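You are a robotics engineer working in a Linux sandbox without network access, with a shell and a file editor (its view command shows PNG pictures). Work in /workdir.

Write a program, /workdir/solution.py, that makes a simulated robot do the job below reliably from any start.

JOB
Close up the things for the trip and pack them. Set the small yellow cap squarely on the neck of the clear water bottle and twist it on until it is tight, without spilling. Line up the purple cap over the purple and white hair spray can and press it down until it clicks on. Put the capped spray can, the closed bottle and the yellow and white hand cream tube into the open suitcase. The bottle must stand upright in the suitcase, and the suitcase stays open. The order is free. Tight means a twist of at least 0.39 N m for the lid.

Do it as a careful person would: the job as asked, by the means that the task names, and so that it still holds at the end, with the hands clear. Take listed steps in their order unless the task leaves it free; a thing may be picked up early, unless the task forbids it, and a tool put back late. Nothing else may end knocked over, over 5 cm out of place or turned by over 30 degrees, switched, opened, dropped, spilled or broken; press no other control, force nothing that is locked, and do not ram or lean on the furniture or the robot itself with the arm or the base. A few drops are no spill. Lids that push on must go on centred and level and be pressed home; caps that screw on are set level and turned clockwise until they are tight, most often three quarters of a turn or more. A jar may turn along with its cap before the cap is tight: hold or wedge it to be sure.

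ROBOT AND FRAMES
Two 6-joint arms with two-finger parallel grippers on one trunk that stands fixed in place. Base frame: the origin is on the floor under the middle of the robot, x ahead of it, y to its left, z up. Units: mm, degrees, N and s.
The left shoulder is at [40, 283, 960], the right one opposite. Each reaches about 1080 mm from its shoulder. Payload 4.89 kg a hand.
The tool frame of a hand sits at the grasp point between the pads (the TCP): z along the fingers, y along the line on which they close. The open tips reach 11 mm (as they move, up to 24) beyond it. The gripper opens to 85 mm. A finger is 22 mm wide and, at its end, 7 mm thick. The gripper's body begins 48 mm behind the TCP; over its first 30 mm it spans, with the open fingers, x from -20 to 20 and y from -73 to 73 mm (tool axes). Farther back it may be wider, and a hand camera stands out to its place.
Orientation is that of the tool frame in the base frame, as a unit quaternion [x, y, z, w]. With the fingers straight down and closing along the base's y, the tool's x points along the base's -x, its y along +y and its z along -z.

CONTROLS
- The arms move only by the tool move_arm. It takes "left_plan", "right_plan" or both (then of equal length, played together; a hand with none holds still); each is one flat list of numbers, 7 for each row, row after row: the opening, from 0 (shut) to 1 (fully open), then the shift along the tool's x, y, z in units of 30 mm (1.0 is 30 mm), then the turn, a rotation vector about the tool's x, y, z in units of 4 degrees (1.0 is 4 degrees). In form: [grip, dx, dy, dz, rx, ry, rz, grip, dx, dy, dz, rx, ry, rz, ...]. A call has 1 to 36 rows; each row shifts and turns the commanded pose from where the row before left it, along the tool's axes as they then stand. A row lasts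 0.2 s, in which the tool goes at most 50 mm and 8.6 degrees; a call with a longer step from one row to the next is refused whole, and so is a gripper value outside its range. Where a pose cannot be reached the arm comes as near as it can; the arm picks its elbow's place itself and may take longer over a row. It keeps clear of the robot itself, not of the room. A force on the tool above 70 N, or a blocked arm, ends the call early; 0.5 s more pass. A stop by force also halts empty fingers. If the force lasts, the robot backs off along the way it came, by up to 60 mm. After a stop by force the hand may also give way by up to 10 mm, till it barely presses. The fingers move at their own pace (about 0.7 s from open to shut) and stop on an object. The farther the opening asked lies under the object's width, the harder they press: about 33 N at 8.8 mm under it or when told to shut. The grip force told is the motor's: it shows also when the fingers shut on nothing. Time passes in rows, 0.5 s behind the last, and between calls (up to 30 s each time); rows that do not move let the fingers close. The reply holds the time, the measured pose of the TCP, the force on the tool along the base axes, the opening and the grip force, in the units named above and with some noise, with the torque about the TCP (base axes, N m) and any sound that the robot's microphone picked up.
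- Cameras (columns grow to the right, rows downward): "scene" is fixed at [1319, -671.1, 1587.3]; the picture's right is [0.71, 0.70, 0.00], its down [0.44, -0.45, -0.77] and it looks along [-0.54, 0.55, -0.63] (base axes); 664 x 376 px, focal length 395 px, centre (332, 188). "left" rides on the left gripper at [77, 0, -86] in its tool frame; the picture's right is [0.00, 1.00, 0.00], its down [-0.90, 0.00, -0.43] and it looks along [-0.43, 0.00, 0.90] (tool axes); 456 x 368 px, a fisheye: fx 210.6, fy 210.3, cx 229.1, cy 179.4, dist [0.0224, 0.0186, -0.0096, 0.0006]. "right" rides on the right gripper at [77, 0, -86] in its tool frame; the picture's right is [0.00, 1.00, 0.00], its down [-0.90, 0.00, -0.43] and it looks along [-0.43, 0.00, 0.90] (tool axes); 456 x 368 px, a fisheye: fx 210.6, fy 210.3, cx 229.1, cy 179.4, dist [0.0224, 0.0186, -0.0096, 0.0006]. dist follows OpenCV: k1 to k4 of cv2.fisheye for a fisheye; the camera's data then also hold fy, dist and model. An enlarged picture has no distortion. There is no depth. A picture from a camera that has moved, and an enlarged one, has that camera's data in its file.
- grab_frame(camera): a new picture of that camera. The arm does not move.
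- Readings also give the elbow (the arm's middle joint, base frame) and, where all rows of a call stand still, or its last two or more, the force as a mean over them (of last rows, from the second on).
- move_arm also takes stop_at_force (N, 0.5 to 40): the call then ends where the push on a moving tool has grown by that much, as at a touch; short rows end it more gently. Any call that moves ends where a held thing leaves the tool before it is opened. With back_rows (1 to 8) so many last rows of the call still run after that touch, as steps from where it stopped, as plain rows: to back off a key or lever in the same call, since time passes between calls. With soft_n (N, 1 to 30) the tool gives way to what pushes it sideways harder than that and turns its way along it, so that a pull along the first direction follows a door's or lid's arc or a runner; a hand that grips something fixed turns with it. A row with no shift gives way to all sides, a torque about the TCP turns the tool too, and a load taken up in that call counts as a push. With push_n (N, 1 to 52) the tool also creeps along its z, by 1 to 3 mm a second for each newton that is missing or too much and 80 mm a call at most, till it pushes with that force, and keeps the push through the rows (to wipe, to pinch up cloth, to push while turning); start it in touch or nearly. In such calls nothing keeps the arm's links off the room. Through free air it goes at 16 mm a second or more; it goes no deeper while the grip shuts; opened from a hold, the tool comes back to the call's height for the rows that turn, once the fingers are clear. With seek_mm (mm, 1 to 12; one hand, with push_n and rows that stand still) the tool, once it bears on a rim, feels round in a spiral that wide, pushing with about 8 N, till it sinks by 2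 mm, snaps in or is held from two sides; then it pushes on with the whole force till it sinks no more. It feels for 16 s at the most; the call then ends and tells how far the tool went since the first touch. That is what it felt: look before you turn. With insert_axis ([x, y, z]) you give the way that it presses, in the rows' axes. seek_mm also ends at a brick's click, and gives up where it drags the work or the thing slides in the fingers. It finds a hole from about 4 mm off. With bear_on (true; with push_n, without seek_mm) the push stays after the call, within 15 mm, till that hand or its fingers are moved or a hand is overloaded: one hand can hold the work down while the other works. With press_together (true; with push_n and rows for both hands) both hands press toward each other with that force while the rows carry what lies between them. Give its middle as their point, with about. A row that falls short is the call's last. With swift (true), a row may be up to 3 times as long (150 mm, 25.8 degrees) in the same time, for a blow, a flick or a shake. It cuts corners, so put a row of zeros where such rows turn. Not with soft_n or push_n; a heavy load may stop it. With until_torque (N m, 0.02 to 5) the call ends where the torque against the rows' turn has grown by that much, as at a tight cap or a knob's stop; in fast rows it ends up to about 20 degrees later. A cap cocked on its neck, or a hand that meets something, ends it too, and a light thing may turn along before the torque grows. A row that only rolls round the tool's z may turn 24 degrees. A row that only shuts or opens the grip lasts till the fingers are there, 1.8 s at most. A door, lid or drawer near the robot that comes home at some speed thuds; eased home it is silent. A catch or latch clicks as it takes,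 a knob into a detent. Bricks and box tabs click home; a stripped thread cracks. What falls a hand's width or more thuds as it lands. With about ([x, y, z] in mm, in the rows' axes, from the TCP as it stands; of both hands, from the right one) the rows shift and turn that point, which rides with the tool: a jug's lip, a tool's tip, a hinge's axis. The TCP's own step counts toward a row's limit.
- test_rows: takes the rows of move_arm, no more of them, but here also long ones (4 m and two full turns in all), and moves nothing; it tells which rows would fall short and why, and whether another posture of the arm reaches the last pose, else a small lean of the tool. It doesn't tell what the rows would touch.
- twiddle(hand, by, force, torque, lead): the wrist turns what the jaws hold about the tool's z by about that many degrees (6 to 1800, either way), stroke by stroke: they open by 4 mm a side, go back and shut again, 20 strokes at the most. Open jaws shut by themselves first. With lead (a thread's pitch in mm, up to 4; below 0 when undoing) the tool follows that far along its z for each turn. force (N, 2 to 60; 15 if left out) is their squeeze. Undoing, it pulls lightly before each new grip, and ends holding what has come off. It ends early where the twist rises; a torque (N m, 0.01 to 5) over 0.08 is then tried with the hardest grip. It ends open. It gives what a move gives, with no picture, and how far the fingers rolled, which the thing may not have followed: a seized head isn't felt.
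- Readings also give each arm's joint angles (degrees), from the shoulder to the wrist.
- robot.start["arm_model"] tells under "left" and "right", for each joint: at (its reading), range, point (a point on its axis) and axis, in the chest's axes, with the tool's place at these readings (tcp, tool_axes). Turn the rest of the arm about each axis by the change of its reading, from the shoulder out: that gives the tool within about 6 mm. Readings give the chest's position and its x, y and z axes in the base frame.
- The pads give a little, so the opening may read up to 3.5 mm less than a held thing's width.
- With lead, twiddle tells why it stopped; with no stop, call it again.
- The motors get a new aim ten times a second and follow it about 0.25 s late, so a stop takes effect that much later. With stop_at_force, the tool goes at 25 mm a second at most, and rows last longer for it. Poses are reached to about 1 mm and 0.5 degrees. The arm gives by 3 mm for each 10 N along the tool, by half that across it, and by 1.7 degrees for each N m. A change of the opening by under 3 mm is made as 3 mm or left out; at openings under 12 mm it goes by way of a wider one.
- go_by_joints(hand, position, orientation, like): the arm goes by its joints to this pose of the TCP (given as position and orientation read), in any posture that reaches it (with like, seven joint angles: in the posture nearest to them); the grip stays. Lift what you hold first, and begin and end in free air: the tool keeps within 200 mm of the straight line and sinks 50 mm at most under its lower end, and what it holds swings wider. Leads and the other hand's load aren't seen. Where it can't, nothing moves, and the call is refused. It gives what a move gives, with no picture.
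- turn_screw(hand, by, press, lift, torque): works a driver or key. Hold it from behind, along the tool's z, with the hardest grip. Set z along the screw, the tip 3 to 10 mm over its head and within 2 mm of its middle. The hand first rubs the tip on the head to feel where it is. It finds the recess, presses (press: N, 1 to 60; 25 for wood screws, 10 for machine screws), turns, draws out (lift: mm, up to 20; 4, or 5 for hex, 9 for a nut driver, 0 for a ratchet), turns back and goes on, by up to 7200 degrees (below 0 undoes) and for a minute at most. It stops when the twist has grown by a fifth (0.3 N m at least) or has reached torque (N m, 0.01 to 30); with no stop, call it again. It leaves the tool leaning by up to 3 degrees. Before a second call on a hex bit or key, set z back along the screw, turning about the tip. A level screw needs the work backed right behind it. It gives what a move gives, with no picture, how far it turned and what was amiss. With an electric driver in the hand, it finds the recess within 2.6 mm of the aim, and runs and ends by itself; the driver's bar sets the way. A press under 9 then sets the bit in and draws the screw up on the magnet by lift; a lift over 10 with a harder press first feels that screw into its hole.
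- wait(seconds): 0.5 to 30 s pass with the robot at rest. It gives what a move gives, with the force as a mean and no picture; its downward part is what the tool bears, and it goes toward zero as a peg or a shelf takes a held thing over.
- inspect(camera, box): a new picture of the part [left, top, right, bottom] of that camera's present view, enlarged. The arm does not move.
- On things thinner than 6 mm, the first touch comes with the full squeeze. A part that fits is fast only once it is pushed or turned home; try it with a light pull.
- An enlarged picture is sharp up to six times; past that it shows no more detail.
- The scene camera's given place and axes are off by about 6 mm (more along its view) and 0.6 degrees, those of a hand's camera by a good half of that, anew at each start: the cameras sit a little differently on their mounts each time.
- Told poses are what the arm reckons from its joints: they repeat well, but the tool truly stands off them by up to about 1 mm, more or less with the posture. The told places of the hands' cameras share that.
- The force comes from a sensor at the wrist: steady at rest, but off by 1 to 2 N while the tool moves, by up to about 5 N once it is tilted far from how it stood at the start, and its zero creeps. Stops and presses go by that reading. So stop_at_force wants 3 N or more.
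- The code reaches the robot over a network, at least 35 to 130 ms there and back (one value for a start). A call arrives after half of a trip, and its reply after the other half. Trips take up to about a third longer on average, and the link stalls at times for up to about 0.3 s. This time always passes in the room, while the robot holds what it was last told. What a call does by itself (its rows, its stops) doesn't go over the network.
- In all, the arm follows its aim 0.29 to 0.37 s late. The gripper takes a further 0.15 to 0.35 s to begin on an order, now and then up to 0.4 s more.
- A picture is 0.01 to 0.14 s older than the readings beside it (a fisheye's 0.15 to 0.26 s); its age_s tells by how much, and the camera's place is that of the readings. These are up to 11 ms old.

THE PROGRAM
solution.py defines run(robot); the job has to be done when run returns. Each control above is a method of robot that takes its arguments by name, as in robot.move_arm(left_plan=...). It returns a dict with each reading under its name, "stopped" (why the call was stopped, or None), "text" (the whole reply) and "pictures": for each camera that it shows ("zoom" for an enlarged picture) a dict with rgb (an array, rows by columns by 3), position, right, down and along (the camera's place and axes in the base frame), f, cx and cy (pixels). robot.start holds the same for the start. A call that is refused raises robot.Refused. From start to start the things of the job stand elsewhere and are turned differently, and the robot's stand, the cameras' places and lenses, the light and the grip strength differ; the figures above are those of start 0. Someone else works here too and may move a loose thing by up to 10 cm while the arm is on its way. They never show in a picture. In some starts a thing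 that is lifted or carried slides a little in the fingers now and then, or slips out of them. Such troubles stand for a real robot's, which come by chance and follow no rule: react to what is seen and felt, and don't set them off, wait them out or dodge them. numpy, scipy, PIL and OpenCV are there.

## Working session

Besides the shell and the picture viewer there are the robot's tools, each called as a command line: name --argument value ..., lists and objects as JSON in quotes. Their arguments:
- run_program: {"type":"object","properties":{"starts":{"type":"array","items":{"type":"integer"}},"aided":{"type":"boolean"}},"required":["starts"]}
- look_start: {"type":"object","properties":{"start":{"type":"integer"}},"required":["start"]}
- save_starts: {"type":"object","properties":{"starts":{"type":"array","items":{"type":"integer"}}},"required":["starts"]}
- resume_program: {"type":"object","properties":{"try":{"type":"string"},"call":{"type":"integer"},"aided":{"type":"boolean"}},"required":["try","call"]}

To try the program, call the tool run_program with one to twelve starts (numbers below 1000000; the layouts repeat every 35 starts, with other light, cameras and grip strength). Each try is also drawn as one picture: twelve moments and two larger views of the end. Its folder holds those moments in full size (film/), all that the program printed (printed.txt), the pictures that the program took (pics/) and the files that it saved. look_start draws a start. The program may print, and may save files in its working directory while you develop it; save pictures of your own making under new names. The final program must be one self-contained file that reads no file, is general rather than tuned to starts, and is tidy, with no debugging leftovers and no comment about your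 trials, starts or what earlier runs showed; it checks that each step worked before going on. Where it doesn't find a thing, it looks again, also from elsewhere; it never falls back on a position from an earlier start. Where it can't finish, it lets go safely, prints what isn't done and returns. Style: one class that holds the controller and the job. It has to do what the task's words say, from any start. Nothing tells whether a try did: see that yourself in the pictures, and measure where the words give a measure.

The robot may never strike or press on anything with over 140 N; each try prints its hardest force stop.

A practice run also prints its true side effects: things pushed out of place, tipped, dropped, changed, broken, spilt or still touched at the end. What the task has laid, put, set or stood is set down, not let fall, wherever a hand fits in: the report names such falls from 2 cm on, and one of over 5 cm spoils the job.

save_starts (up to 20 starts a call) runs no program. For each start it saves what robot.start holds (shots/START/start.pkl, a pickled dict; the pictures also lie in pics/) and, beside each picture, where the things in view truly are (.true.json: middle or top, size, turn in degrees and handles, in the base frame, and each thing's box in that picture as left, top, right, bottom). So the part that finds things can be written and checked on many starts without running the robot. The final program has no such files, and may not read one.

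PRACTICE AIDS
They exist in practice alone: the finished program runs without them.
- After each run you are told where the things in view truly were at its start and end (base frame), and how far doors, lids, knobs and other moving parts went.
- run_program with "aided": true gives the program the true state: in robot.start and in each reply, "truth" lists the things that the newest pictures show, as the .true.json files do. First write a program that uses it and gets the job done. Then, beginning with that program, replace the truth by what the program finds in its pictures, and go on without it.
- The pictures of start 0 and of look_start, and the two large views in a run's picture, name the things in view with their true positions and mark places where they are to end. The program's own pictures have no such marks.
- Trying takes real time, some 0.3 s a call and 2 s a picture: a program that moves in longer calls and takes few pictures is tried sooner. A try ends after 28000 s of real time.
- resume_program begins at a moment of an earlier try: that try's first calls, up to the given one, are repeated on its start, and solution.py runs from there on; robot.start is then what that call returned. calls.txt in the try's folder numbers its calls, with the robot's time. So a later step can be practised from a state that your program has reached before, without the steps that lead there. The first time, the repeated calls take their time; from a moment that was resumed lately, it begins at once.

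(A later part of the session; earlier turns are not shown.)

```bash
cd /workdir && cat src/a_head.py && cat dev/build.sh
```

```text
"""Close the water bottle and the spray can, then pack them and the hand cream into the suitcase.

Lengths are in mm, angles in degrees, all in the base frame.  The jaws always close along a level
line, so a pose of a hand is five numbers: x, y, z, heading and tilt.  With tilt 0 the fingers point
straight down; a positive tilt swings their tips toward the heading.
"""
from collections import Counter
from functools import partial
from types import SimpleNamespace as Record

import cv2
import numpy as np
from scipy.sparse.csgraph import dijkstra
from scipy.spatial.transform import Rotation

SIDE = {"left": -1, "right": 1}
UP = np.array([0.0, 0.0, 1.0])
TABLE = 780.0          # height of the table's top
STAND_FRONT = 200.0    # hands and wrists stay ahead of the robot's own stand
MAST_RADIUS = 25.0     # the mast in the middle of that stand
WRIST_SWING = (8, 146)  # range of the wrist's middle joint that keeps the hand off its own arm
MARGIN = 10.0          # least gap between an arm and anything it is not meant to touch
OPEN = 85.0            # widest opening of the jaws
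BACK_OFF = 80.0        # length of the straight way in to a grasp, and out of it
TIGHT = 0.44           # least twist that is taken for tight (N m); the job asks for 0.39

# The suitcase in its own frame: x from the hasps to the hinge, y along the hinge, z above the table.
CASE = Record(inner=np.array([159.0, 244.0]), outer=np.array([165.0, 250.0]), floor=6.0, rim=125.0,
              hinge=168.0, lid_length=333.0, lid_depth=42.0, lid_angle=102.0, strap=165.0)

BERTHS = {"bottle": -150.0, "can": 0.0, "tube": 150.0}   # preferred place in it, left of its middle

# Each thing as a stack of cylinders (from, to, radius) along its axis, measured from its foot.
SHAPES = {
    "lid": [(0, 13, 16)],
    "cap": [(0, 43, 24)],
    "bottle": [(0, 140, 32), (140, 165, 28), (165, 190, 21), (190, 217, 16)],
    "can": [(0, 123, 24), (123, 166, 24)],
    "tube": [(0, 70, 22), (70, 140, 26)],
}
# What else stands about, as rounded rods: colours, the ends (along, up) and the radius.
FIXTURES = {
    "iron": [("teal", (-105, 30), (-40, 38), 28), ("teal", (-20, 36), (90, 36), 50),
             ("white", (-55, 132), (105, 132), 21), ("white", (-72, 70), (-60, 125), 20)],
    "wash bag": [("pink", (-62, 48), (62, 48), 50)],
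    "mister": [("white", (0, 30), (0, 110), 30), ("yellow", (0, 170), (-20, 180), 18),
               ("white", (-30, 208), (30, 208), 16)],
}
LID_ON_THREAD = 206.5  # height of the lid's lower edge on the bottle where the thread begins
NECK_TOP = 213.0
CAP_SEATED = 122.5     # height of the cap's lower edge on the can once it is home
BUTTON_TOP = 158.0

# Ways to take a thing: height of the pinch on its axis, how far the pinch lies beyond the TCP,
# its width there, and the tilts of the hand while the thing is upright.  The best come first.
GRASPS = {
    "lid": [(7.5, 17, 32, (0,)), (12, 17, 32, (25, -25))],
    "cap": [(30, 13, 48, (0,)), (30, 11, 48, (30, -30, 45))],
    "closed bottle": [(208, 9, 32, (50, 40, 60, -50, 25, 0))],
    "bottle": [(92, 5, 64, (62, 72, 55))],
    "closed can": [(108, 10, 48, (55, 62)), (143, 10, 48, (50, 40, 60, -50, 25, 0))],
    "can": [(98, 10, 48, (55, 65, -55))],
    "tube": [(116, 10, 16, (50, 40, 60, -50, 25, 0))],
}
LYING_GRASPS = {
    "lid": [(6.5, 15, 32, (45, -45))],
    "cap": [(22, 10, 48, (50, -50))],
    "bottle": [(92, 5, 64, (62, -62, 72))],
    "can": [(85, 8, 48, (60, -60, 70))],
    "tube": [(60, 12, 42, (62, -62, 70))],
}

# Colours as a hue with its tolerance and a range of saturation, in the plane of log R/G and log B/G.
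COLOURS = {
    "yellow": (-82, 17, 0.42, 9), "purple": (66, 22, 0.33, 9), "green": (-145, 35, 0.2, 9),
    "teal": (163, 25, 0.17, 9), "pink": (31, 13, 0.25, 0.6), "mauve": (47, 26, 0.09, 0.3),
    "brown": (-33, 17, 0.36, 1.2), "wood": (-58, 20, 0.13, 0.5), "white": (0, 360, -1, 0.13),
}
# What the things look like, part by part: colours, weight, and the lower and upper cross-section
# of the part as (height, half width, half thickness).
LOOKS = {
    "lid": [("yellow", 1, (0, 16, 16), (13, 16, 16))],
    "cap": [("purple", 1, (0, 24, 24), (43, 23, 23))],
    "bottle": [("white green", 3, (60, 32, 32), (115, 32, 32)), ("green", 1, (60, 32, 32), (85, 32, 32)),
               ("yellow", 2, (197.5, 16, 16), (202, 16, 16))],
    "closed bottle": [("white green", 2, (60, 32, 32), (115, 32, 32)), ("yellow", 2, (197.5, 16, 16), (217, 16, 16))],
    "can": [("purple white", 2, (0, 24, 24), (118, 24, 24)), ("purple", 3, (0, 24, 24), (118, 24, 24)),
            ("white", 1, (143, 13, 13), (158, 10, 10))],
    "closed can": [("purple white", 2, (0, 24, 24), (165, 24, 24)), ("purple", 2, (0, 24, 24), (165, 24, 24)),
                   ("purple", 1, (122, 24, 24), (165, 23, 23))],
    "tube": [("yellow", 1, (0, 19, 19), (50, 22, 18)), ("white", 1, (60, 22, 15), (138, 26, 1)),
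             ("yellow white", 1, (0, 19, 19), (138, 26, 1))],
    "top of bottle": [("yellow", 1, (197.5, 16, 16), (202, 16, 16))],
    "top of can": [("white", 1, (146, 9.7, 9.7), (158, 9.7, 9.7))],
}


def wrap(angle):
    return (angle + 180.0) % 360.0 - 180.0


def unit(vector):
    return vector / (np.linalg.norm(vector, axis=-1, keepdims=True) + 1e-9)


def level(heading):
    """Level unit vectors at these headings."""
    angle = np.radians(heading)
    return np.stack([np.cos(angle), np.sin(angle), np.zeros_like(angle)], -1)


def bearing(vector):
    return np.degrees(np.arctan2(vector[..., 1], vector[..., 0]))


def tool_axes(poses):
    """The tool's x, y and z axes at these poses."""
    ahead, tilt = level(poses[..., 3]), np.radians(poses[..., 4:5])
    return (-np.cos(tilt) * ahead - np.sin(tilt) * UP, level(poses[..., 3] + 90.0),
            np.sin(tilt) * ahead - np.cos(tilt) * UP)


def shifted(poses, offset):
    moved = np.array(poses, float)
    moved[..., :3] += offset
    return moved


def backed_off(poses, distance=BACK_OFF):
    return shifted(poses, -distance * tool_axes(poses)[2])


def grid(*ranges):
    return np.stack(np.meshgrid(*ranges, indexing="ij"), -1).reshape(-1, len(ranges))


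def ramp(values, width):
    """A soft step from 0 to 1 round zero."""
    return np.clip(0.5 + values / width, 0, 1)


def tip_reach(width):
    """How far the finger tips reach beyond the TCP at this opening."""
    return np.interp(width, [0, 32, 48, 60, 85], [23.5, 23.2, 21.0, 18.7, 10.5])


cd /workdir
case $1 in
aided) cat src/a_head.py src/b_motion.py src/c_vision.py src/d_skills.py dev/log.py dev/aided.py > solution.py;;
log) cat src/a_head.py src/b_motion.py src/c_vision.py src/d_skills.py dev/log.py dev/logrun.py > solution.py;;
final) cat src/a_head.py src/b_motion.py src/c_vision.py src/d_skills.py > solution.py;;
esac
python3 -m py_compile solution.py
```

```bash
cd /workdir && cat src/b_motion.py
```

```text
class Packer:
    """Controller and job.  A step that goes wrong raises RuntimeError; the job then looks again."""

    def __init__(self, robot):
        self.robot = robot
        self.reading = robot.start
        self.random = np.random.default_rng(0)
        self.links = {hand: self.measure_links(hand) for hand in SIDE}
        self.cameras = {hand: self.measure_camera(hand) for hand in SIDE}
        self.pose = {hand: self.measured_pose(hand) for hand in SIDE}
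        self.opening = {hand: OPEN for hand in SIDE}
        self.load = {hand: None for hand in SIDE}
        self.camera_shift = {hand: np.zeros(3) for hand in SIDE}
        self.things = {}
        self.case = None
        self.rods = []
        self.bare_table = np.zeros((0, 3))
        self.closed = set()
        self.berths = {}

    # ------------------------------------------------------------------ the arms and the room

    def measure_links(self, hand):
        model = self.robot.start["arm_model"][hand]
        points, axes = np.array(model["point"]), np.array(model["axis"])

        def apart(first, second):
            return np.linalg.norm(np.cross(points[second] - points[first], axes[second]))

        limits = np.delete(model["range"], 2, axis=0)
        limits[4] = WRIST_SWING
        return Record(base=points[0] + self.robot.start["chest position"], upper=apart(1, 3),
                      fore=apart(3, 4), wrist=apart(5, 6), offset=abs((points[5] - points[0]) @ axes[1]),
                      tool=abs((model["tcp"] - points[5]) @ axes[6]), limits=limits)

    def measured(self, hand):
        return (np.array(self.reading[hand + "_position"], float),
                Rotation.from_quat(self.reading[hand + "_orientation"]))

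    def measured_pose(self, hand):
        position, rotation = self.measured(hand)
        _, y, z = rotation.as_matrix().T
        heading = self.unwound(hand, position, bearing(y) - 90.0)
        return np.array([*position, heading, np.degrees(np.arctan2(z @ level(heading), -z[2]))])

    def facing(self, hand, positions):
        """Heading of the arm's own plane when its wrist is over these places."""
        links = self.links[hand]
        way = positions[..., :3] - links.base
        radius = np.maximum(np.hypot(way[..., 0], way[..., 1]), links.offset)
        return bearing(way) - SIDE[hand] * np.degrees(np.arcsin(links.offset / radius))

    def unwound(self, hand, positions, headings):
        """The same headings, written so that the wrist need not pass its stop between them."""
        facing = self.facing(hand, positions)
        return facing + wrap(headings - facing)

    def hand_balls(self, width):
        """Balls (x, y, z, radius) that fill the hand, in the tool frame; the first four are the pads."""
        half, tip = width / 2, tip_reach(width)
        finger = [(half + 3, tip - 11, 11), (half + 6, tip - 30, 12), (half + 12, tip - 50, 16),
                  (0.8 * half + 20, tip - 72, 20), (0.8 * half + 18, tip - 92, 20), (20, -70, 22)]
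        balls = [(0, side * y, z, radius) for y, z, radius in finger for side in (-1, 1)]
        balls += [(0, 0, z, 42) for z in (-112, -145, -178, -210, -242, -266)]
        return np.array(balls + [(80, 0, -95, 21), (55, 0, -112, 18), (-48, 0, -106, 23)], float)

    def posture(self, hand, poses, width):
        """Inverse kinematics: joint angles, room left to the limits, and balls that fill hand and arm."""
        links, side = self.links[hand], SIDE[hand]
        x, y, z = tool_axes(poses)
        wrist = poses[:, :3] - links.tool * z
        facing = self.facing(hand, wrist)
        ahead, inward = level(facing), side * level(facing + 90.0)
        stub = unit(np.cross(z, side * inward))
        way = wrist - links.wrist * stub - links.base
        out, high = (way * ahead).sum(-1), way[:, 2]
        reach = np.hypot(out, high)
        elbow = np.arccos(np.clip((reach ** 2 - links.upper ** 2 - links.fore ** 2)
                                  / (2 * links.upper * links.fore), -1, 1))
        shoulder = np.arctan2(out, high) - np.arctan2(links.fore * np.sin(elbow),
                                                      links.upper + links.fore * np.cos(elbow))
        pitch = shoulder + elbow + np.arctan2(stub[:, 2], (stub * ahead).sum(-1))
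        swing = np.arccos((z * inward).sum(-1))
        roll = side * np.arctan2((np.cross(x, stub) * z).sum(-1), -(stub * x).sum(-1))
        joints = np.column_stack([side * facing, np.degrees([shoulder, elbow, pitch, swing, roll]).T])
        room = np.minimum(joints - links.limits[:, 0], links.limits[:, 1] - joints).min(1) * 2
        room = np.minimum(room, links.upper + links.fore + 3 - reach)

        knee = links.base + links.upper * (np.sin(shoulder)[:, None] * ahead + np.cos(shoulder)[:, None] * UP)
        end = links.base + out[:, None] * ahead + high[:, None] * UP
        arm = [(end + links.offset * inward + k * stub, 46) for k in (-20, 20, 55)]
        arm += [(end + k * inward, 47) for k in (-20, 25, 75)]
        arm += [(knee + k * (end - knee), 46) for k in np.linspace(0.14, 0.86, 6)]
        arm += [(knee + k * inward, 62) for k in (0, 75, 150)]
        arm += [(links.base + k * (knee - links.base) + 138 * inward, 58) for k in np.linspace(0, 0.85, 6)]
        balls = self.hand_balls(width)
        centres = np.concatenate([self.carried(poses, balls), np.stack([c for c, _ in arm], 1)], 1)
        return joints, room, centres, np.r_[balls[:, 3], [radius for _, radius in arm]]

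    def carried(self, poses, points):
        """Where points of the tool frame are at these poses."""
        return poses[:, None, :3] + points[:, :3] @ np.stack(tool_axes(poses), 1)

    def case_axes(self):
        return np.array([level(self.case.yaw), level(self.case.yaw + 90.0), UP])

    def lid_axes(self):
        """Outward, along the hinge and up the suitcase's lid, in the suitcase's frame."""
        return Rotation.from_euler("y", CASE.lid_angle - 90.0, degrees=True).as_matrix().T

    def to_case(self, points):
        return (points - self.case.centre) @ self.case_axes().T

    def in_case(self, thing):
        middle = self.to_case(thing.foot + thing.axis * self.length(thing) / 2)
        return bool((np.abs(middle[:2]) < CASE.inner).all())

    def length(self, thing):
        return SHAPES[thing.name][-1][1]

    def gap_to_case(self, points):
        def box(local, centre, half):
            over = np.abs(local - centre) - half
            return np.linalg.norm(np.maximum(over, 0), axis=-1) + np.minimum(over.max(-1), 0)

        local = self.to_case(points)
        (deep, wide), rim = CASE.outer, CASE.rim / 2
        lid = np.array([CASE.lid_depth / 2, 0, CASE.lid_length / 2])
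        mirrored = np.abs(local)
        return np.min([box(mirrored, (deep - 3, 0, rim), (4, wide, rim)),
                       box(mirrored, (0, wide - 3, rim), (deep, 4, rim)),
                       box(local, (-deep - 28, 160, 95), (30, 20, 14)),
                       box(local, (-deep - 28, -160, 95), (30, 20, 14)),
                       box(local, (-deep - 22, 0, 60), (24, 72, 14)),
                       box((local - (CASE.hinge, 0, CASE.rim)) @ self.lid_axes().T, lid, lid + (5, wide, 12))], 0)

    def gap_to_thing(self, points, thing):
        way = points - thing.foot
        along = way @ thing.axis
        aside = np.linalg.norm(way - along[..., None] * thing.axis, axis=-1)
        return np.min([np.hypot(np.maximum(aside - radius, 0),
                                np.maximum(np.maximum(low - along, along - high), 0))
                       for low, high, radius in SHAPES[thing.name]], 0)

    def obstacles(self, *but):
        held = [load.name for load in self.load.values() if load]
        return [thing for name, thing in self.things.items() if name not in held and name not in but]

    def gap_to_room(self, points, *but):
        gaps = [self.gap_to_thing(points, thing) for thing in self.obstacles(*but)]
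        for start, end, radius in self.rods:
            share = np.clip((points - start) @ (end - start) / np.sum((end - start) ** 2), 0, 1)
            gaps.append(np.linalg.norm(points - start - share[..., None] * (end - start), axis=-1) - radius)
        if self.case:
            gaps.append(self.gap_to_case(points))
        return np.min(gaps, 0) if gaps else np.full(points.shape[:-1], np.inf)

    def clearance(self, hand, poses, width, load=None, target=None, other=None):
        """Least gap at each pose, to the room, the robot itself and the limits of the joints.

        The pads may touch the thing named by target; other is the other hand's (pose, opening).
        """
        poses = np.atleast_2d(poses)
        _, room, centres, radii = self.posture(hand, poses, width)
        in_hand = len(self.hand_balls(width))
        over_table = centres[..., 2] - TABLE - radii
        gaps = [room, over_table[:, 4:].min(1), over_table[:, :4].min(1) + 40,
                centres[:, :in_hand + 6, 0].min(1) - STAND_FRONT,
                (np.hypot(centres[..., 0], centres[..., 1]) - radii).min(1) - MAST_RADIUS]
        own = np.linalg.norm(centres[:, :in_hand, None] - centres[:, None, in_hand + 6:], axis=-1)
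        gaps.append((own - radii[:in_hand, None] - radii[in_hand + 6:]).min((1, 2)))
        if target in self.things and not load:
            gaps.append((self.gap_to_thing(centres[:, 4:in_hand], self.things[target])
                         - radii[4:in_hand]).min(1) * 3 + MARGIN + 3)
        if load:
            centres = np.concatenate([centres, self.carried(poses, load.balls)], 1)
            radii = np.r_[radii, load.balls[:, 3]]
        gaps.append((self.gap_to_room(centres, target, load and load.name) - radii).min(1))
        mate = self.mate(hand)
        pose, opening = other or (self.pose[mate], self.gape(mate))
        _, _, theirs, their_radii = self.posture(mate, pose[None], opening)
        squares = (centres ** 2).sum(-1)[..., None] + (theirs[0] ** 2).sum(-1) - 2 * centres @ theirs[0].T
        gaps.append((np.sqrt(np.maximum(squares, 0)) - radii[:, None] - their_radii).min((1, 2)) - MARGIN)
        return np.min(gaps, 0)

    def gape(self, hand):
        """How far the jaws stand apart."""
        return self.load[hand].grasp.width if self.load[hand] else self.opening[hand]

    def mate(self, hand):
        return "left" if hand == "right" else "right"

    # ------------------------------------------------------------------ moving

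    def between(self, start, goal):
        change = goal - start
        count = 2 + int(max(np.linalg.norm(change[:3]) / 15, np.abs(change[3:]).max() / 6))
        return np.linspace(start, goal, count)

    def route(self, hand, start, goal, width, load=None, via=()):
        """Corner poses of a free way from start to goal, or None.  Empty hands keep high."""
        nodes = [start, goal, *via]
        for end in (start, goal):
            toward_base = unit((self.links[hand].base - end[:3]) * (1, 1, 0))
            for rise in (40, 90, 140, 200, 270, 350):
                nodes += [shifted(end, rise * UP + back * toward_base) for back in (0, 70, 180)]
        for share in self.random.uniform(0, 1, 70):
            node = shifted(start + share * (goal - start), self.random.uniform((-220, -220, 0), (90, 220, 260)))
            node[3] += self.random.uniform(-30, 30)
            nodes.append(node)
        nodes = np.array(nodes)
        gaps = self.clearance(hand, nodes, width, load)
        if gaps[1] < 0:
            return None
        usable = np.r_[True, True, gaps[2:] >= MARGIN - 2]
        nodes, gaps = nodes[usable], gaps[usable]

        change = nodes[:, None] - nodes
        across = np.hypot(change[..., 0], change[..., 1]) + 1.5 * np.abs(change[..., 3:]).sum(-1)
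        low = np.clip((TABLE + 270 - np.minimum(nodes[:, None, 2], nodes[:, 2])) / 50, 0, 3)
        cost = np.hypot(across * (1 + (0 if load else low)), change[..., 2]) + 25
        tight = np.maximum(30 - gaps, 0)
        cost += 6.0 * (tight[:, None] + tight)
        checked, found = set(), None
        for _ in range(250):
            lengths, following = dijkstra(cost, indices=1, return_predecessors=True)
            if not np.isfinite(lengths[0]):
                break
            path = [0]
            while path[-1] != 1:
                path.append(following[path[-1]])
            for a, b in zip(path, path[1:]):
                if (a, b) not in checked:
                    checked |= {(a, b), (b, a)}
                    poses = self.between(nodes[a], nodes[b])
                    along = self.clearance(hand, poses, width, load)
                    jump = np.abs(np.diff(self.posture(hand, poses, width)[0], axis=0)).max()
                    free = along.min() >= min(MARGIN, gaps[a] - 2, gaps[b] - 2) and jump < 40
                    cost[a, b] = cost[b, a] = cost[a, b] + (3 * np.maximum(30 - along, 0).sum() if free else np.inf)
            length = cost[path[:-1], path[1:]].sum()
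            if length < (found[0] if found else np.inf):
                found = length, nodes[path[1:]]
            if found and found[0] < 1.15 * lengths[0]:
                break
        return found[1] if found else None

    def send(self, hand, rows, **options):
        """Play rows of (shift in mm, turn in degrees); tells why the arm stopped early, if it did."""
        heard = ""
        for first in range(0, len(rows), 36):
            plan = [float(value) for row in rows[first:first + 36]
                    for value in (self.opening[hand] / OPEN, *np.divide(row, (30, 30, 30, 4, 4, 4)))]
            self.reading = self.robot.move_arm(**{hand + "_plan": plan}, **options)
            heard += self.reading["text"]
            if self.reading["stopped"]:
                break
        for moved in (SIDE if self.reading["stopped"] else [hand]):
            self.pose[moved] = self.measured_pose(moved)
        return Record(stopped=self.reading["stopped"], text=heard)

    def rows_through(self, hand, poses):
        position, rotation = self.measured(hand)
        rows = []
        for pose in poses:
            following = Rotation.from_matrix(np.column_stack(tool_axes(pose)))
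            rows.append([*rotation.inv().apply(pose[:3] - position),
                         *(rotation.inv() * following).as_rotvec(degrees=True)])
            position, rotation = pose[:3], following
        return rows

    def move(self, hand, corners, pace=None):
        """Go through these poses in straight lines, easing in and out of each; pace is in mm a row."""
        pace = pace or (26 if self.load[hand] else 44)
        poses, start = [], self.pose[hand]
        for goal in np.atleast_2d(corners):
            change = goal - start
            rolling = abs(start[4]) + abs(goal[4]) < 1 and np.linalg.norm(change[:3]) < 2
            rows = max(np.linalg.norm(change[:3]) / pace, np.hypot(*change[3:]) / (18 if rolling else 7))
            easing = 4 if self.load[hand] else 2
            count = int(np.ceil(rows + min(easing - 1, rows)))
            steps = np.minimum(np.minimum(np.arange(count) + 1, count - np.arange(count)), easing)
            if rolling and abs(change[3]) > 8:
                start, change = np.r_[goal[:3], start[3], goal[4]], change * (0, 0, 0, 1, 0)
                poses.append(start)
            poses += list(start + np.cumsum(steps)[:, None] / steps.sum() * change)
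            start = goal
        stopped = self.send(hand, self.rows_through(hand, poses)).stopped
        if stopped:
            raise RuntimeError(f"the {hand} arm stopped: {stopped}")
        if np.abs(self.pose[hand] - start).max() > 3.5:
            self.send(hand, self.rows_through(hand, np.linspace(self.pose[hand], start, 4)[1:]), stop_at_force=15)
        if np.abs(self.pose[hand] - start).max() > 4:
            raise RuntimeError(f"the {hand} arm fell short")
        self.pose[hand] = np.array(start)

    def travel(self, hand, goal, via=()):
        for _ in range(8):
            corners = self.route(hand, self.pose[hand], goal, self.gape(hand), self.load[hand], via)
            if corners is not None:
                return self.move(hand, corners)
        raise RuntimeError(f"no free way for the {hand} arm")

    def settle(self, hand, goal):
        """Come to a pose within a fraction of a millimetre."""
        self.move(hand, goal, pace=15)
        for _ in range(3):
            if np.linalg.norm(self.measured(hand)[0] - goal[:3]) < 0.45:
                break
            self.move(hand, goal)

    def lower(self, hand, distance, force=4.0, pace=2.0):
        """Go straight down until something bears; tells whether something did."""
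        count = int(np.ceil(distance / pace))
        step = self.measured(hand)[1].inv().apply(-UP * distance / count)
        result = self.send(hand, [[*step, 0, 0, 0]] * count, stop_at_force=force)
        if result.stopped and "as much as was asked" not in result.stopped:
            raise RuntimeError(f"the {hand} arm stopped: {result.stopped}")
        return result

    def set_jaws(self, hand, width):
        """Ask for an opening; tells the opening reached."""
        pose = self.pose[hand]
        self.opening[hand] = float(np.clip(width, 0, OPEN))
        self.send(hand, [[0] * 6])
        self.pose[hand] = pose
        return self.reading[hand + "_gripper_width"]

    def rest_pose(self, hand):
        return np.array([490.0, -SIDE[hand] * 400.0, TABLE + 420, SIDE[hand] * 22.0, 28.0])

    def rest(self, hand):
        if np.abs(self.pose[hand] - self.rest_pose(hand)).max() > 5:
            self.travel(hand, self.rest_pose(hand))
```

```bash
cd /workdir && cat src/c_vision.py
```

```text
    # ------------------------------------------------------------------ taking pictures

    def measure_camera(self, hand):
        """The hand camera's lens, with its place and axes in the tool frame."""
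        picture = self.robot.start["pictures"][hand]
        position, rotation = self.measured(hand)
        axes = np.array([picture[name] for name in ("right", "down", "along")])
        return Record(lens=picture, position=rotation.inv().apply(picture["position"] - position),
                      axes=rotation.inv().apply(axes))

    def project(self, view, points):
        """Pixel places (column, row) of points in a view."""
        x, y, z = np.moveaxis((points - view.position) @ view.axes.T, -1, 0)
        lens = view.lens
        if lens.get("model") == "fisheye":
            aside = np.hypot(x, y) + 1e-9
            angle = np.arctan2(aside, z)
            scale = angle * np.polyval([*lens["dist"][::-1], 1.0], angle ** 2) / aside
        else:
            scale = 1.0 / np.maximum(z, 1.0)
        return np.stack([lens["cx"] + lens["f"] * x * scale, lens["cy"] + lens.get("fy", lens["f"]) * y * scale], -1)

    def snap(self, hand, points=None):
        """A picture from this hand: the whole, or enlarged round the given points."""
        if points is None:
            return self.robot.grab_frame(camera=hand)["pictures"][hand]
        camera = self.cameras[hand]
        position, rotation = self.measured(hand)
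        pixels = self.project(camera, rotation.inv().apply(points - position))
        size = np.array(camera.lens["rgb"].shape[1::-1])
        low = np.clip(pixels.min(0), (30, 0), size - (70, 40))
        high = np.clip(pixels.max(0), low + 40, size - (30, 0))
        return self.robot.inspect(camera=hand, box=[int(edge) for edge in (*low, *high)])["pictures"]["zoom"]

    def surroundings(self, thing, spare, low=0.0):
        """Points that enclose the thing from this height up, with so much to spare."""
        radius = max(radius for _, _, radius in SHAPES[thing.name]) + spare
        ends = thing.foot + np.outer([low, self.length(thing)], thing.axis)
        return (ends[:, None] + radius * np.r_[np.eye(3), -np.eye(3)]).reshape(-1, 3)

    def lookout(self, hand):
        return np.array([590.0, -SIDE[hand] * 170.0, TABLE + 550, 0.0, 22.0])

    def look_round(self, hand):
        """The whole picture, and the near part of the table in two enlarged ones."""
        return [self.snap(hand)] + [self.snap(hand, grid((570, 950), span, (TABLE, TABLE + 130)))
                                    for span in ((-480, 60), (0, 520))]

    # ------------------------------------------------------------------ matching looks to pictures

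    def as_view(self, picture):
        """A picture with its pixels as hue, saturation and lightness."""
        rgb = cv2.GaussianBlur(picture["rgb"].astype(np.float32), (0, 0), 0.6) + 6
        red, blue = np.log(rgb[..., 0] / rgb[..., 1]), np.log(rgb[..., 2] / rgb[..., 1])
        light = rgb.max(-1)
        return Record(lens=picture, position=np.float32(picture["position"]), maps={},
                      axes=np.float32([picture[name] for name in ("right", "down", "along")]),
                      hue=np.degrees(np.arctan2(blue, red)), saturation=np.hypot(red, blue),
                      light=light / np.percentile(light, 85))

    def colour_map(self, view, colours, blur):
        """How much each pixel has one of these colours, blurred by so many pixels."""
        if (colours, blur) not in view.maps:
            total = np.zeros_like(view.hue)
            for colour in colours.split():
                hue, tolerance, least, most = COLOURS[colour]
                total += (ramp(tolerance - np.abs(wrap(view.hue - hue)), 12)
                          * ramp(view.saturation - least, 0.5 * abs(least)) * ramp(most - view.saturation, 0.5 * most)
                          * ramp(view.light - (0.5 if colour == "white" else 0.15), 0.15))
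            view.maps[colours, blur] = cv2.GaussianBlur(np.minimum(total, 1), (0, 0), blur)
        return view.maps[colours, blur]

    def sample(self, view, colours, points, grain):
        """How much the view has these colours at points (rows of them), seen with a blur of grain mm."""
        distance = np.linalg.norm(points[:, 0].mean(0) - view.position)
        blur = 1.3 ** round(np.log(max(0.6 * grain * view.lens["f"] / distance, 0.5)) / np.log(1.3))
        pixels = np.float32(self.project(view, points))
        return cv2.remap(self.colour_map(view, colours, blur), pixels, None, cv2.INTER_LINEAR)

    def skin(self, ends, sections, rounding, count):
        """Points and normals on the hull of two level ellipses, grown by the rounding."""
        index = np.arange(count) + 0.5
        rise = 1 - 2 * index / count
        normals = np.sqrt(1 - rise ** 2)[:, None] * level(137.5 * index) + rise[:, None] * UP
        along = unit(ends[1] - ends[0])
        flank = np.abs(normals @ along) < 0.45
        share = np.where(flank, 0.5 + normals @ along / 0.9, normals @ along > 0)[:, None]
        normals[flank] = unit(normals - np.outer(normals @ along, along))[flank]
        half = sections[0] + share * (sections[1] - sections[0])
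        return ends[0] + share * (ends[1] - ends[0]) + half * unit(half * normals) + rounding * normals, normals

    def pattern(self, look, count):
        """The parts of a look as (colours, weight, points, normals), in the thing's own frame."""
        if look in FIXTURES:
            return [(colours, 1, *self.skin(np.insert([start, end], 1, 0, 1), np.zeros((2, 3)), radius, count))
                    for colours, start, end, radius in FIXTURES[look]]
        return [(colours, weight, *self.skin(np.outer([low[0], high[0]], UP),
                                             np.array([[*low[1:], 0], [*high[1:], 0]]), 0, count))
                for colours, weight, low, high in LOOKS[look]]

    def frames(self, places, lying=None):
        """Origins and axes for places (x, y, yaw); lying is the (half length, radius) of a fallen thing."""
        origins = np.column_stack([places[:, :2], np.full(len(places), TABLE)])
        if self.case:
            origins[:, 2] += CASE.floor * (np.abs(self.to_case(origins)[:, :2]) < CASE.inner).all(1)
        ahead, aside = level(places[:, 2]), level(places[:, 2] + 90.0)
        axes = [ahead, aside, np.broadcast_to(UP, ahead.shape)]
        if lying:
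            origins, axes = origins - lying[0] * ahead + lying[1] * UP, np.roll(axes, -1, 0)
        return np.float32(origins[:, None]), np.float32(np.stack(axes, 1))

    def match(self, views, look, lying, grain, count, places):
        """For each place, how much more a look's colours show inside its outline than just outside."""
        origins, axes = self.frames(places, lying)
        parts = self.pattern(look, count)
        total, seen = np.zeros(len(places)), np.zeros(len(places))
        for view in views:
            middles = origins + np.float32(parts[0][2].mean(0)) @ axes[:, None]
            pixels = self.project(view, middles[:, 0])
            shown = np.flatnonzero(((pixels > 0) & (pixels < view.hue.shape[::-1])).all(1))
            seen[shown] += 1
            for colours, weight, points, normals in parts if len(shown) else ():
                origin, frame = origins[shown], axes[shown]
                sight = unit(((view.position - origin) @ frame.transpose(0, 2, 1))[:, 0] - points.mean(0))
                grazing = np.exp(-(sight @ normals.T / 0.3) ** 2) + 1e-6
                both = np.float32(np.r_[points - 0.4 * grain * normals, points + grain * normals])
                inside, outside = np.split(self.sample(view, colours, origin + both @ frame, grain), 2, 1)
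                total[shown] += weight * (np.average(inside, 1, grazing + 0.3) - np.average(outside, 1, grazing))
        return total / np.maximum(seen, len(views) / 2) / sum(part[1] for part in parts)

    def case_patches(self, spacing):
        """Patches of the suitcase that have a colour or must lack it: (colours, weight, points, normal)."""
        def patch(origin, first, second, firsts, seconds):
            spots = grid(firsts, seconds)
            return origin + spots[:, :1] * first + spots[:, 1:] * second

        def span(half, middle=0.0):
            return middle + np.linspace(-half, half, 2 + int(2 * half / spacing))

        x, y = np.eye(3)[:2]
        (deep, wide), rim, long = CASE.outer, CASE.rim, CASE.lid_length / 2
        outward, _, upward = self.lid_axes()
        lid = CASE.hinge * x + rim * UP + long * upward
        patches = []
        for middle, along, half, normal in ((rim * UP, x, deep, UP), (lid, upward, long, -outward)):
            for weight, margin in ((1, -18), (-1, 6)):
                edge = np.r_[patch(middle, along, y, span(half + margin), (-wide - margin, wide + margin)),
                             patch(middle, along, y, (-half - margin, half + margin), span(wide + margin))]
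                patches.append(("mauve", weight, edge, normal))
            patches.append(("mauve", 0.5, patch(middle, along, y, span(half / 2), span(wide / 2)), normal))
        for weight, sideways in ((1, (0,)), (-1, (-30, 30))):
            straps = [side * CASE.strap + way for side in (-1, 1) for way in sideways]
            patches.append(("brown", weight, patch(lid + CASE.lid_depth * outward, upward, y, span(long - 20), straps),
                            outward))
        for normal, along, far, half in ((-x, y, deep, wide), (y, x, wide, deep), (-y, x, wide, deep)):
            middle = far * normal + rim / 2 * UP
            for weight, inset in ((0.7, 0), (-0.7, 28)):
                trim = np.r_[patch(middle, along, UP, span(half - 40), [rim / 2 - 6 - inset]),
                             patch(middle, along, UP, (12 + inset - half, half - 12 - inset), (-30, 0, 30))]
                patches.append(("brown", weight, trim, normal))
        return patches

    def match_case(self, views, grain, places):
        """For each place of the suitcase, how well its lining, straps and trim show."""
        origins, axes = self.frames(places)
        total = np.zeros(len(places))
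        for view in views:
            eye = ((view.position - origins) @ axes.transpose(0, 2, 1))[:, 0]
            for colours, weight, points, normal in self.case_patches(9 * grain):
                facing = unit(eye - points.mean(0)) @ normal
                shown = np.flatnonzero(facing > 0.1)
                if len(shown):
                    found = self.sample(view, colours, origins[shown] + np.float32(points) @ axes[shown], grain)
                    total[shown] += weight * np.minimum(2 * facing[shown], 1) * found.mean(1)
        return total / len(views)

    def climb(self, score, seeds, step, rounds):
        """The place near one of the seeds with the best score, and that score."""
        offsets = np.unique(grid(*[(-1, 0, 1)] * 3) * step, axis=0)
        for _ in range(rounds):
            trials = seeds[:, None] + offsets
            scores = score(trials.reshape(-1, 3)).reshape(len(seeds), -1)
            order = np.argsort(-scores.max(1))[:(2 * len(seeds) + 2) // 3]
            seeds, offsets = trials[order, scores.argmax(1)[order]], 0.65 * offsets
        return seeds[0], scores.max()

    def peaks(self, score, places, count):
        """The best places, no two of them alike."""
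        scores = np.concatenate([score(chunk) for chunk in np.array_split(places, 1 + len(places) // 4000)])
        chosen = []
        while len(chosen) < count and np.isfinite(scores.max()):
            chosen.append(places[scores.argmax()])
            apart = places - chosen[-1]
            scores[(np.hypot(apart[:, 0], apart[:, 1]) < 30) & (np.abs(wrap(apart[:, 2])) < 25)] = -np.inf
        return np.array(chosen)

    def find_case(self, views):
        places = grid(np.arange(750.0, 1300, 25), np.arange(-550.0, 551, 25), np.arange(-180.0, 180, 10))
        seeds = self.peaks(partial(self.match_case, views, 18), places, 30)
        seed, _ = self.climb(partial(self.match_case, views, 10), seeds, (14, 14, 4), 6)
        return self.climb(partial(self.match_case, views, 5), seed[None], (6, 6, 1.5), 7)
```

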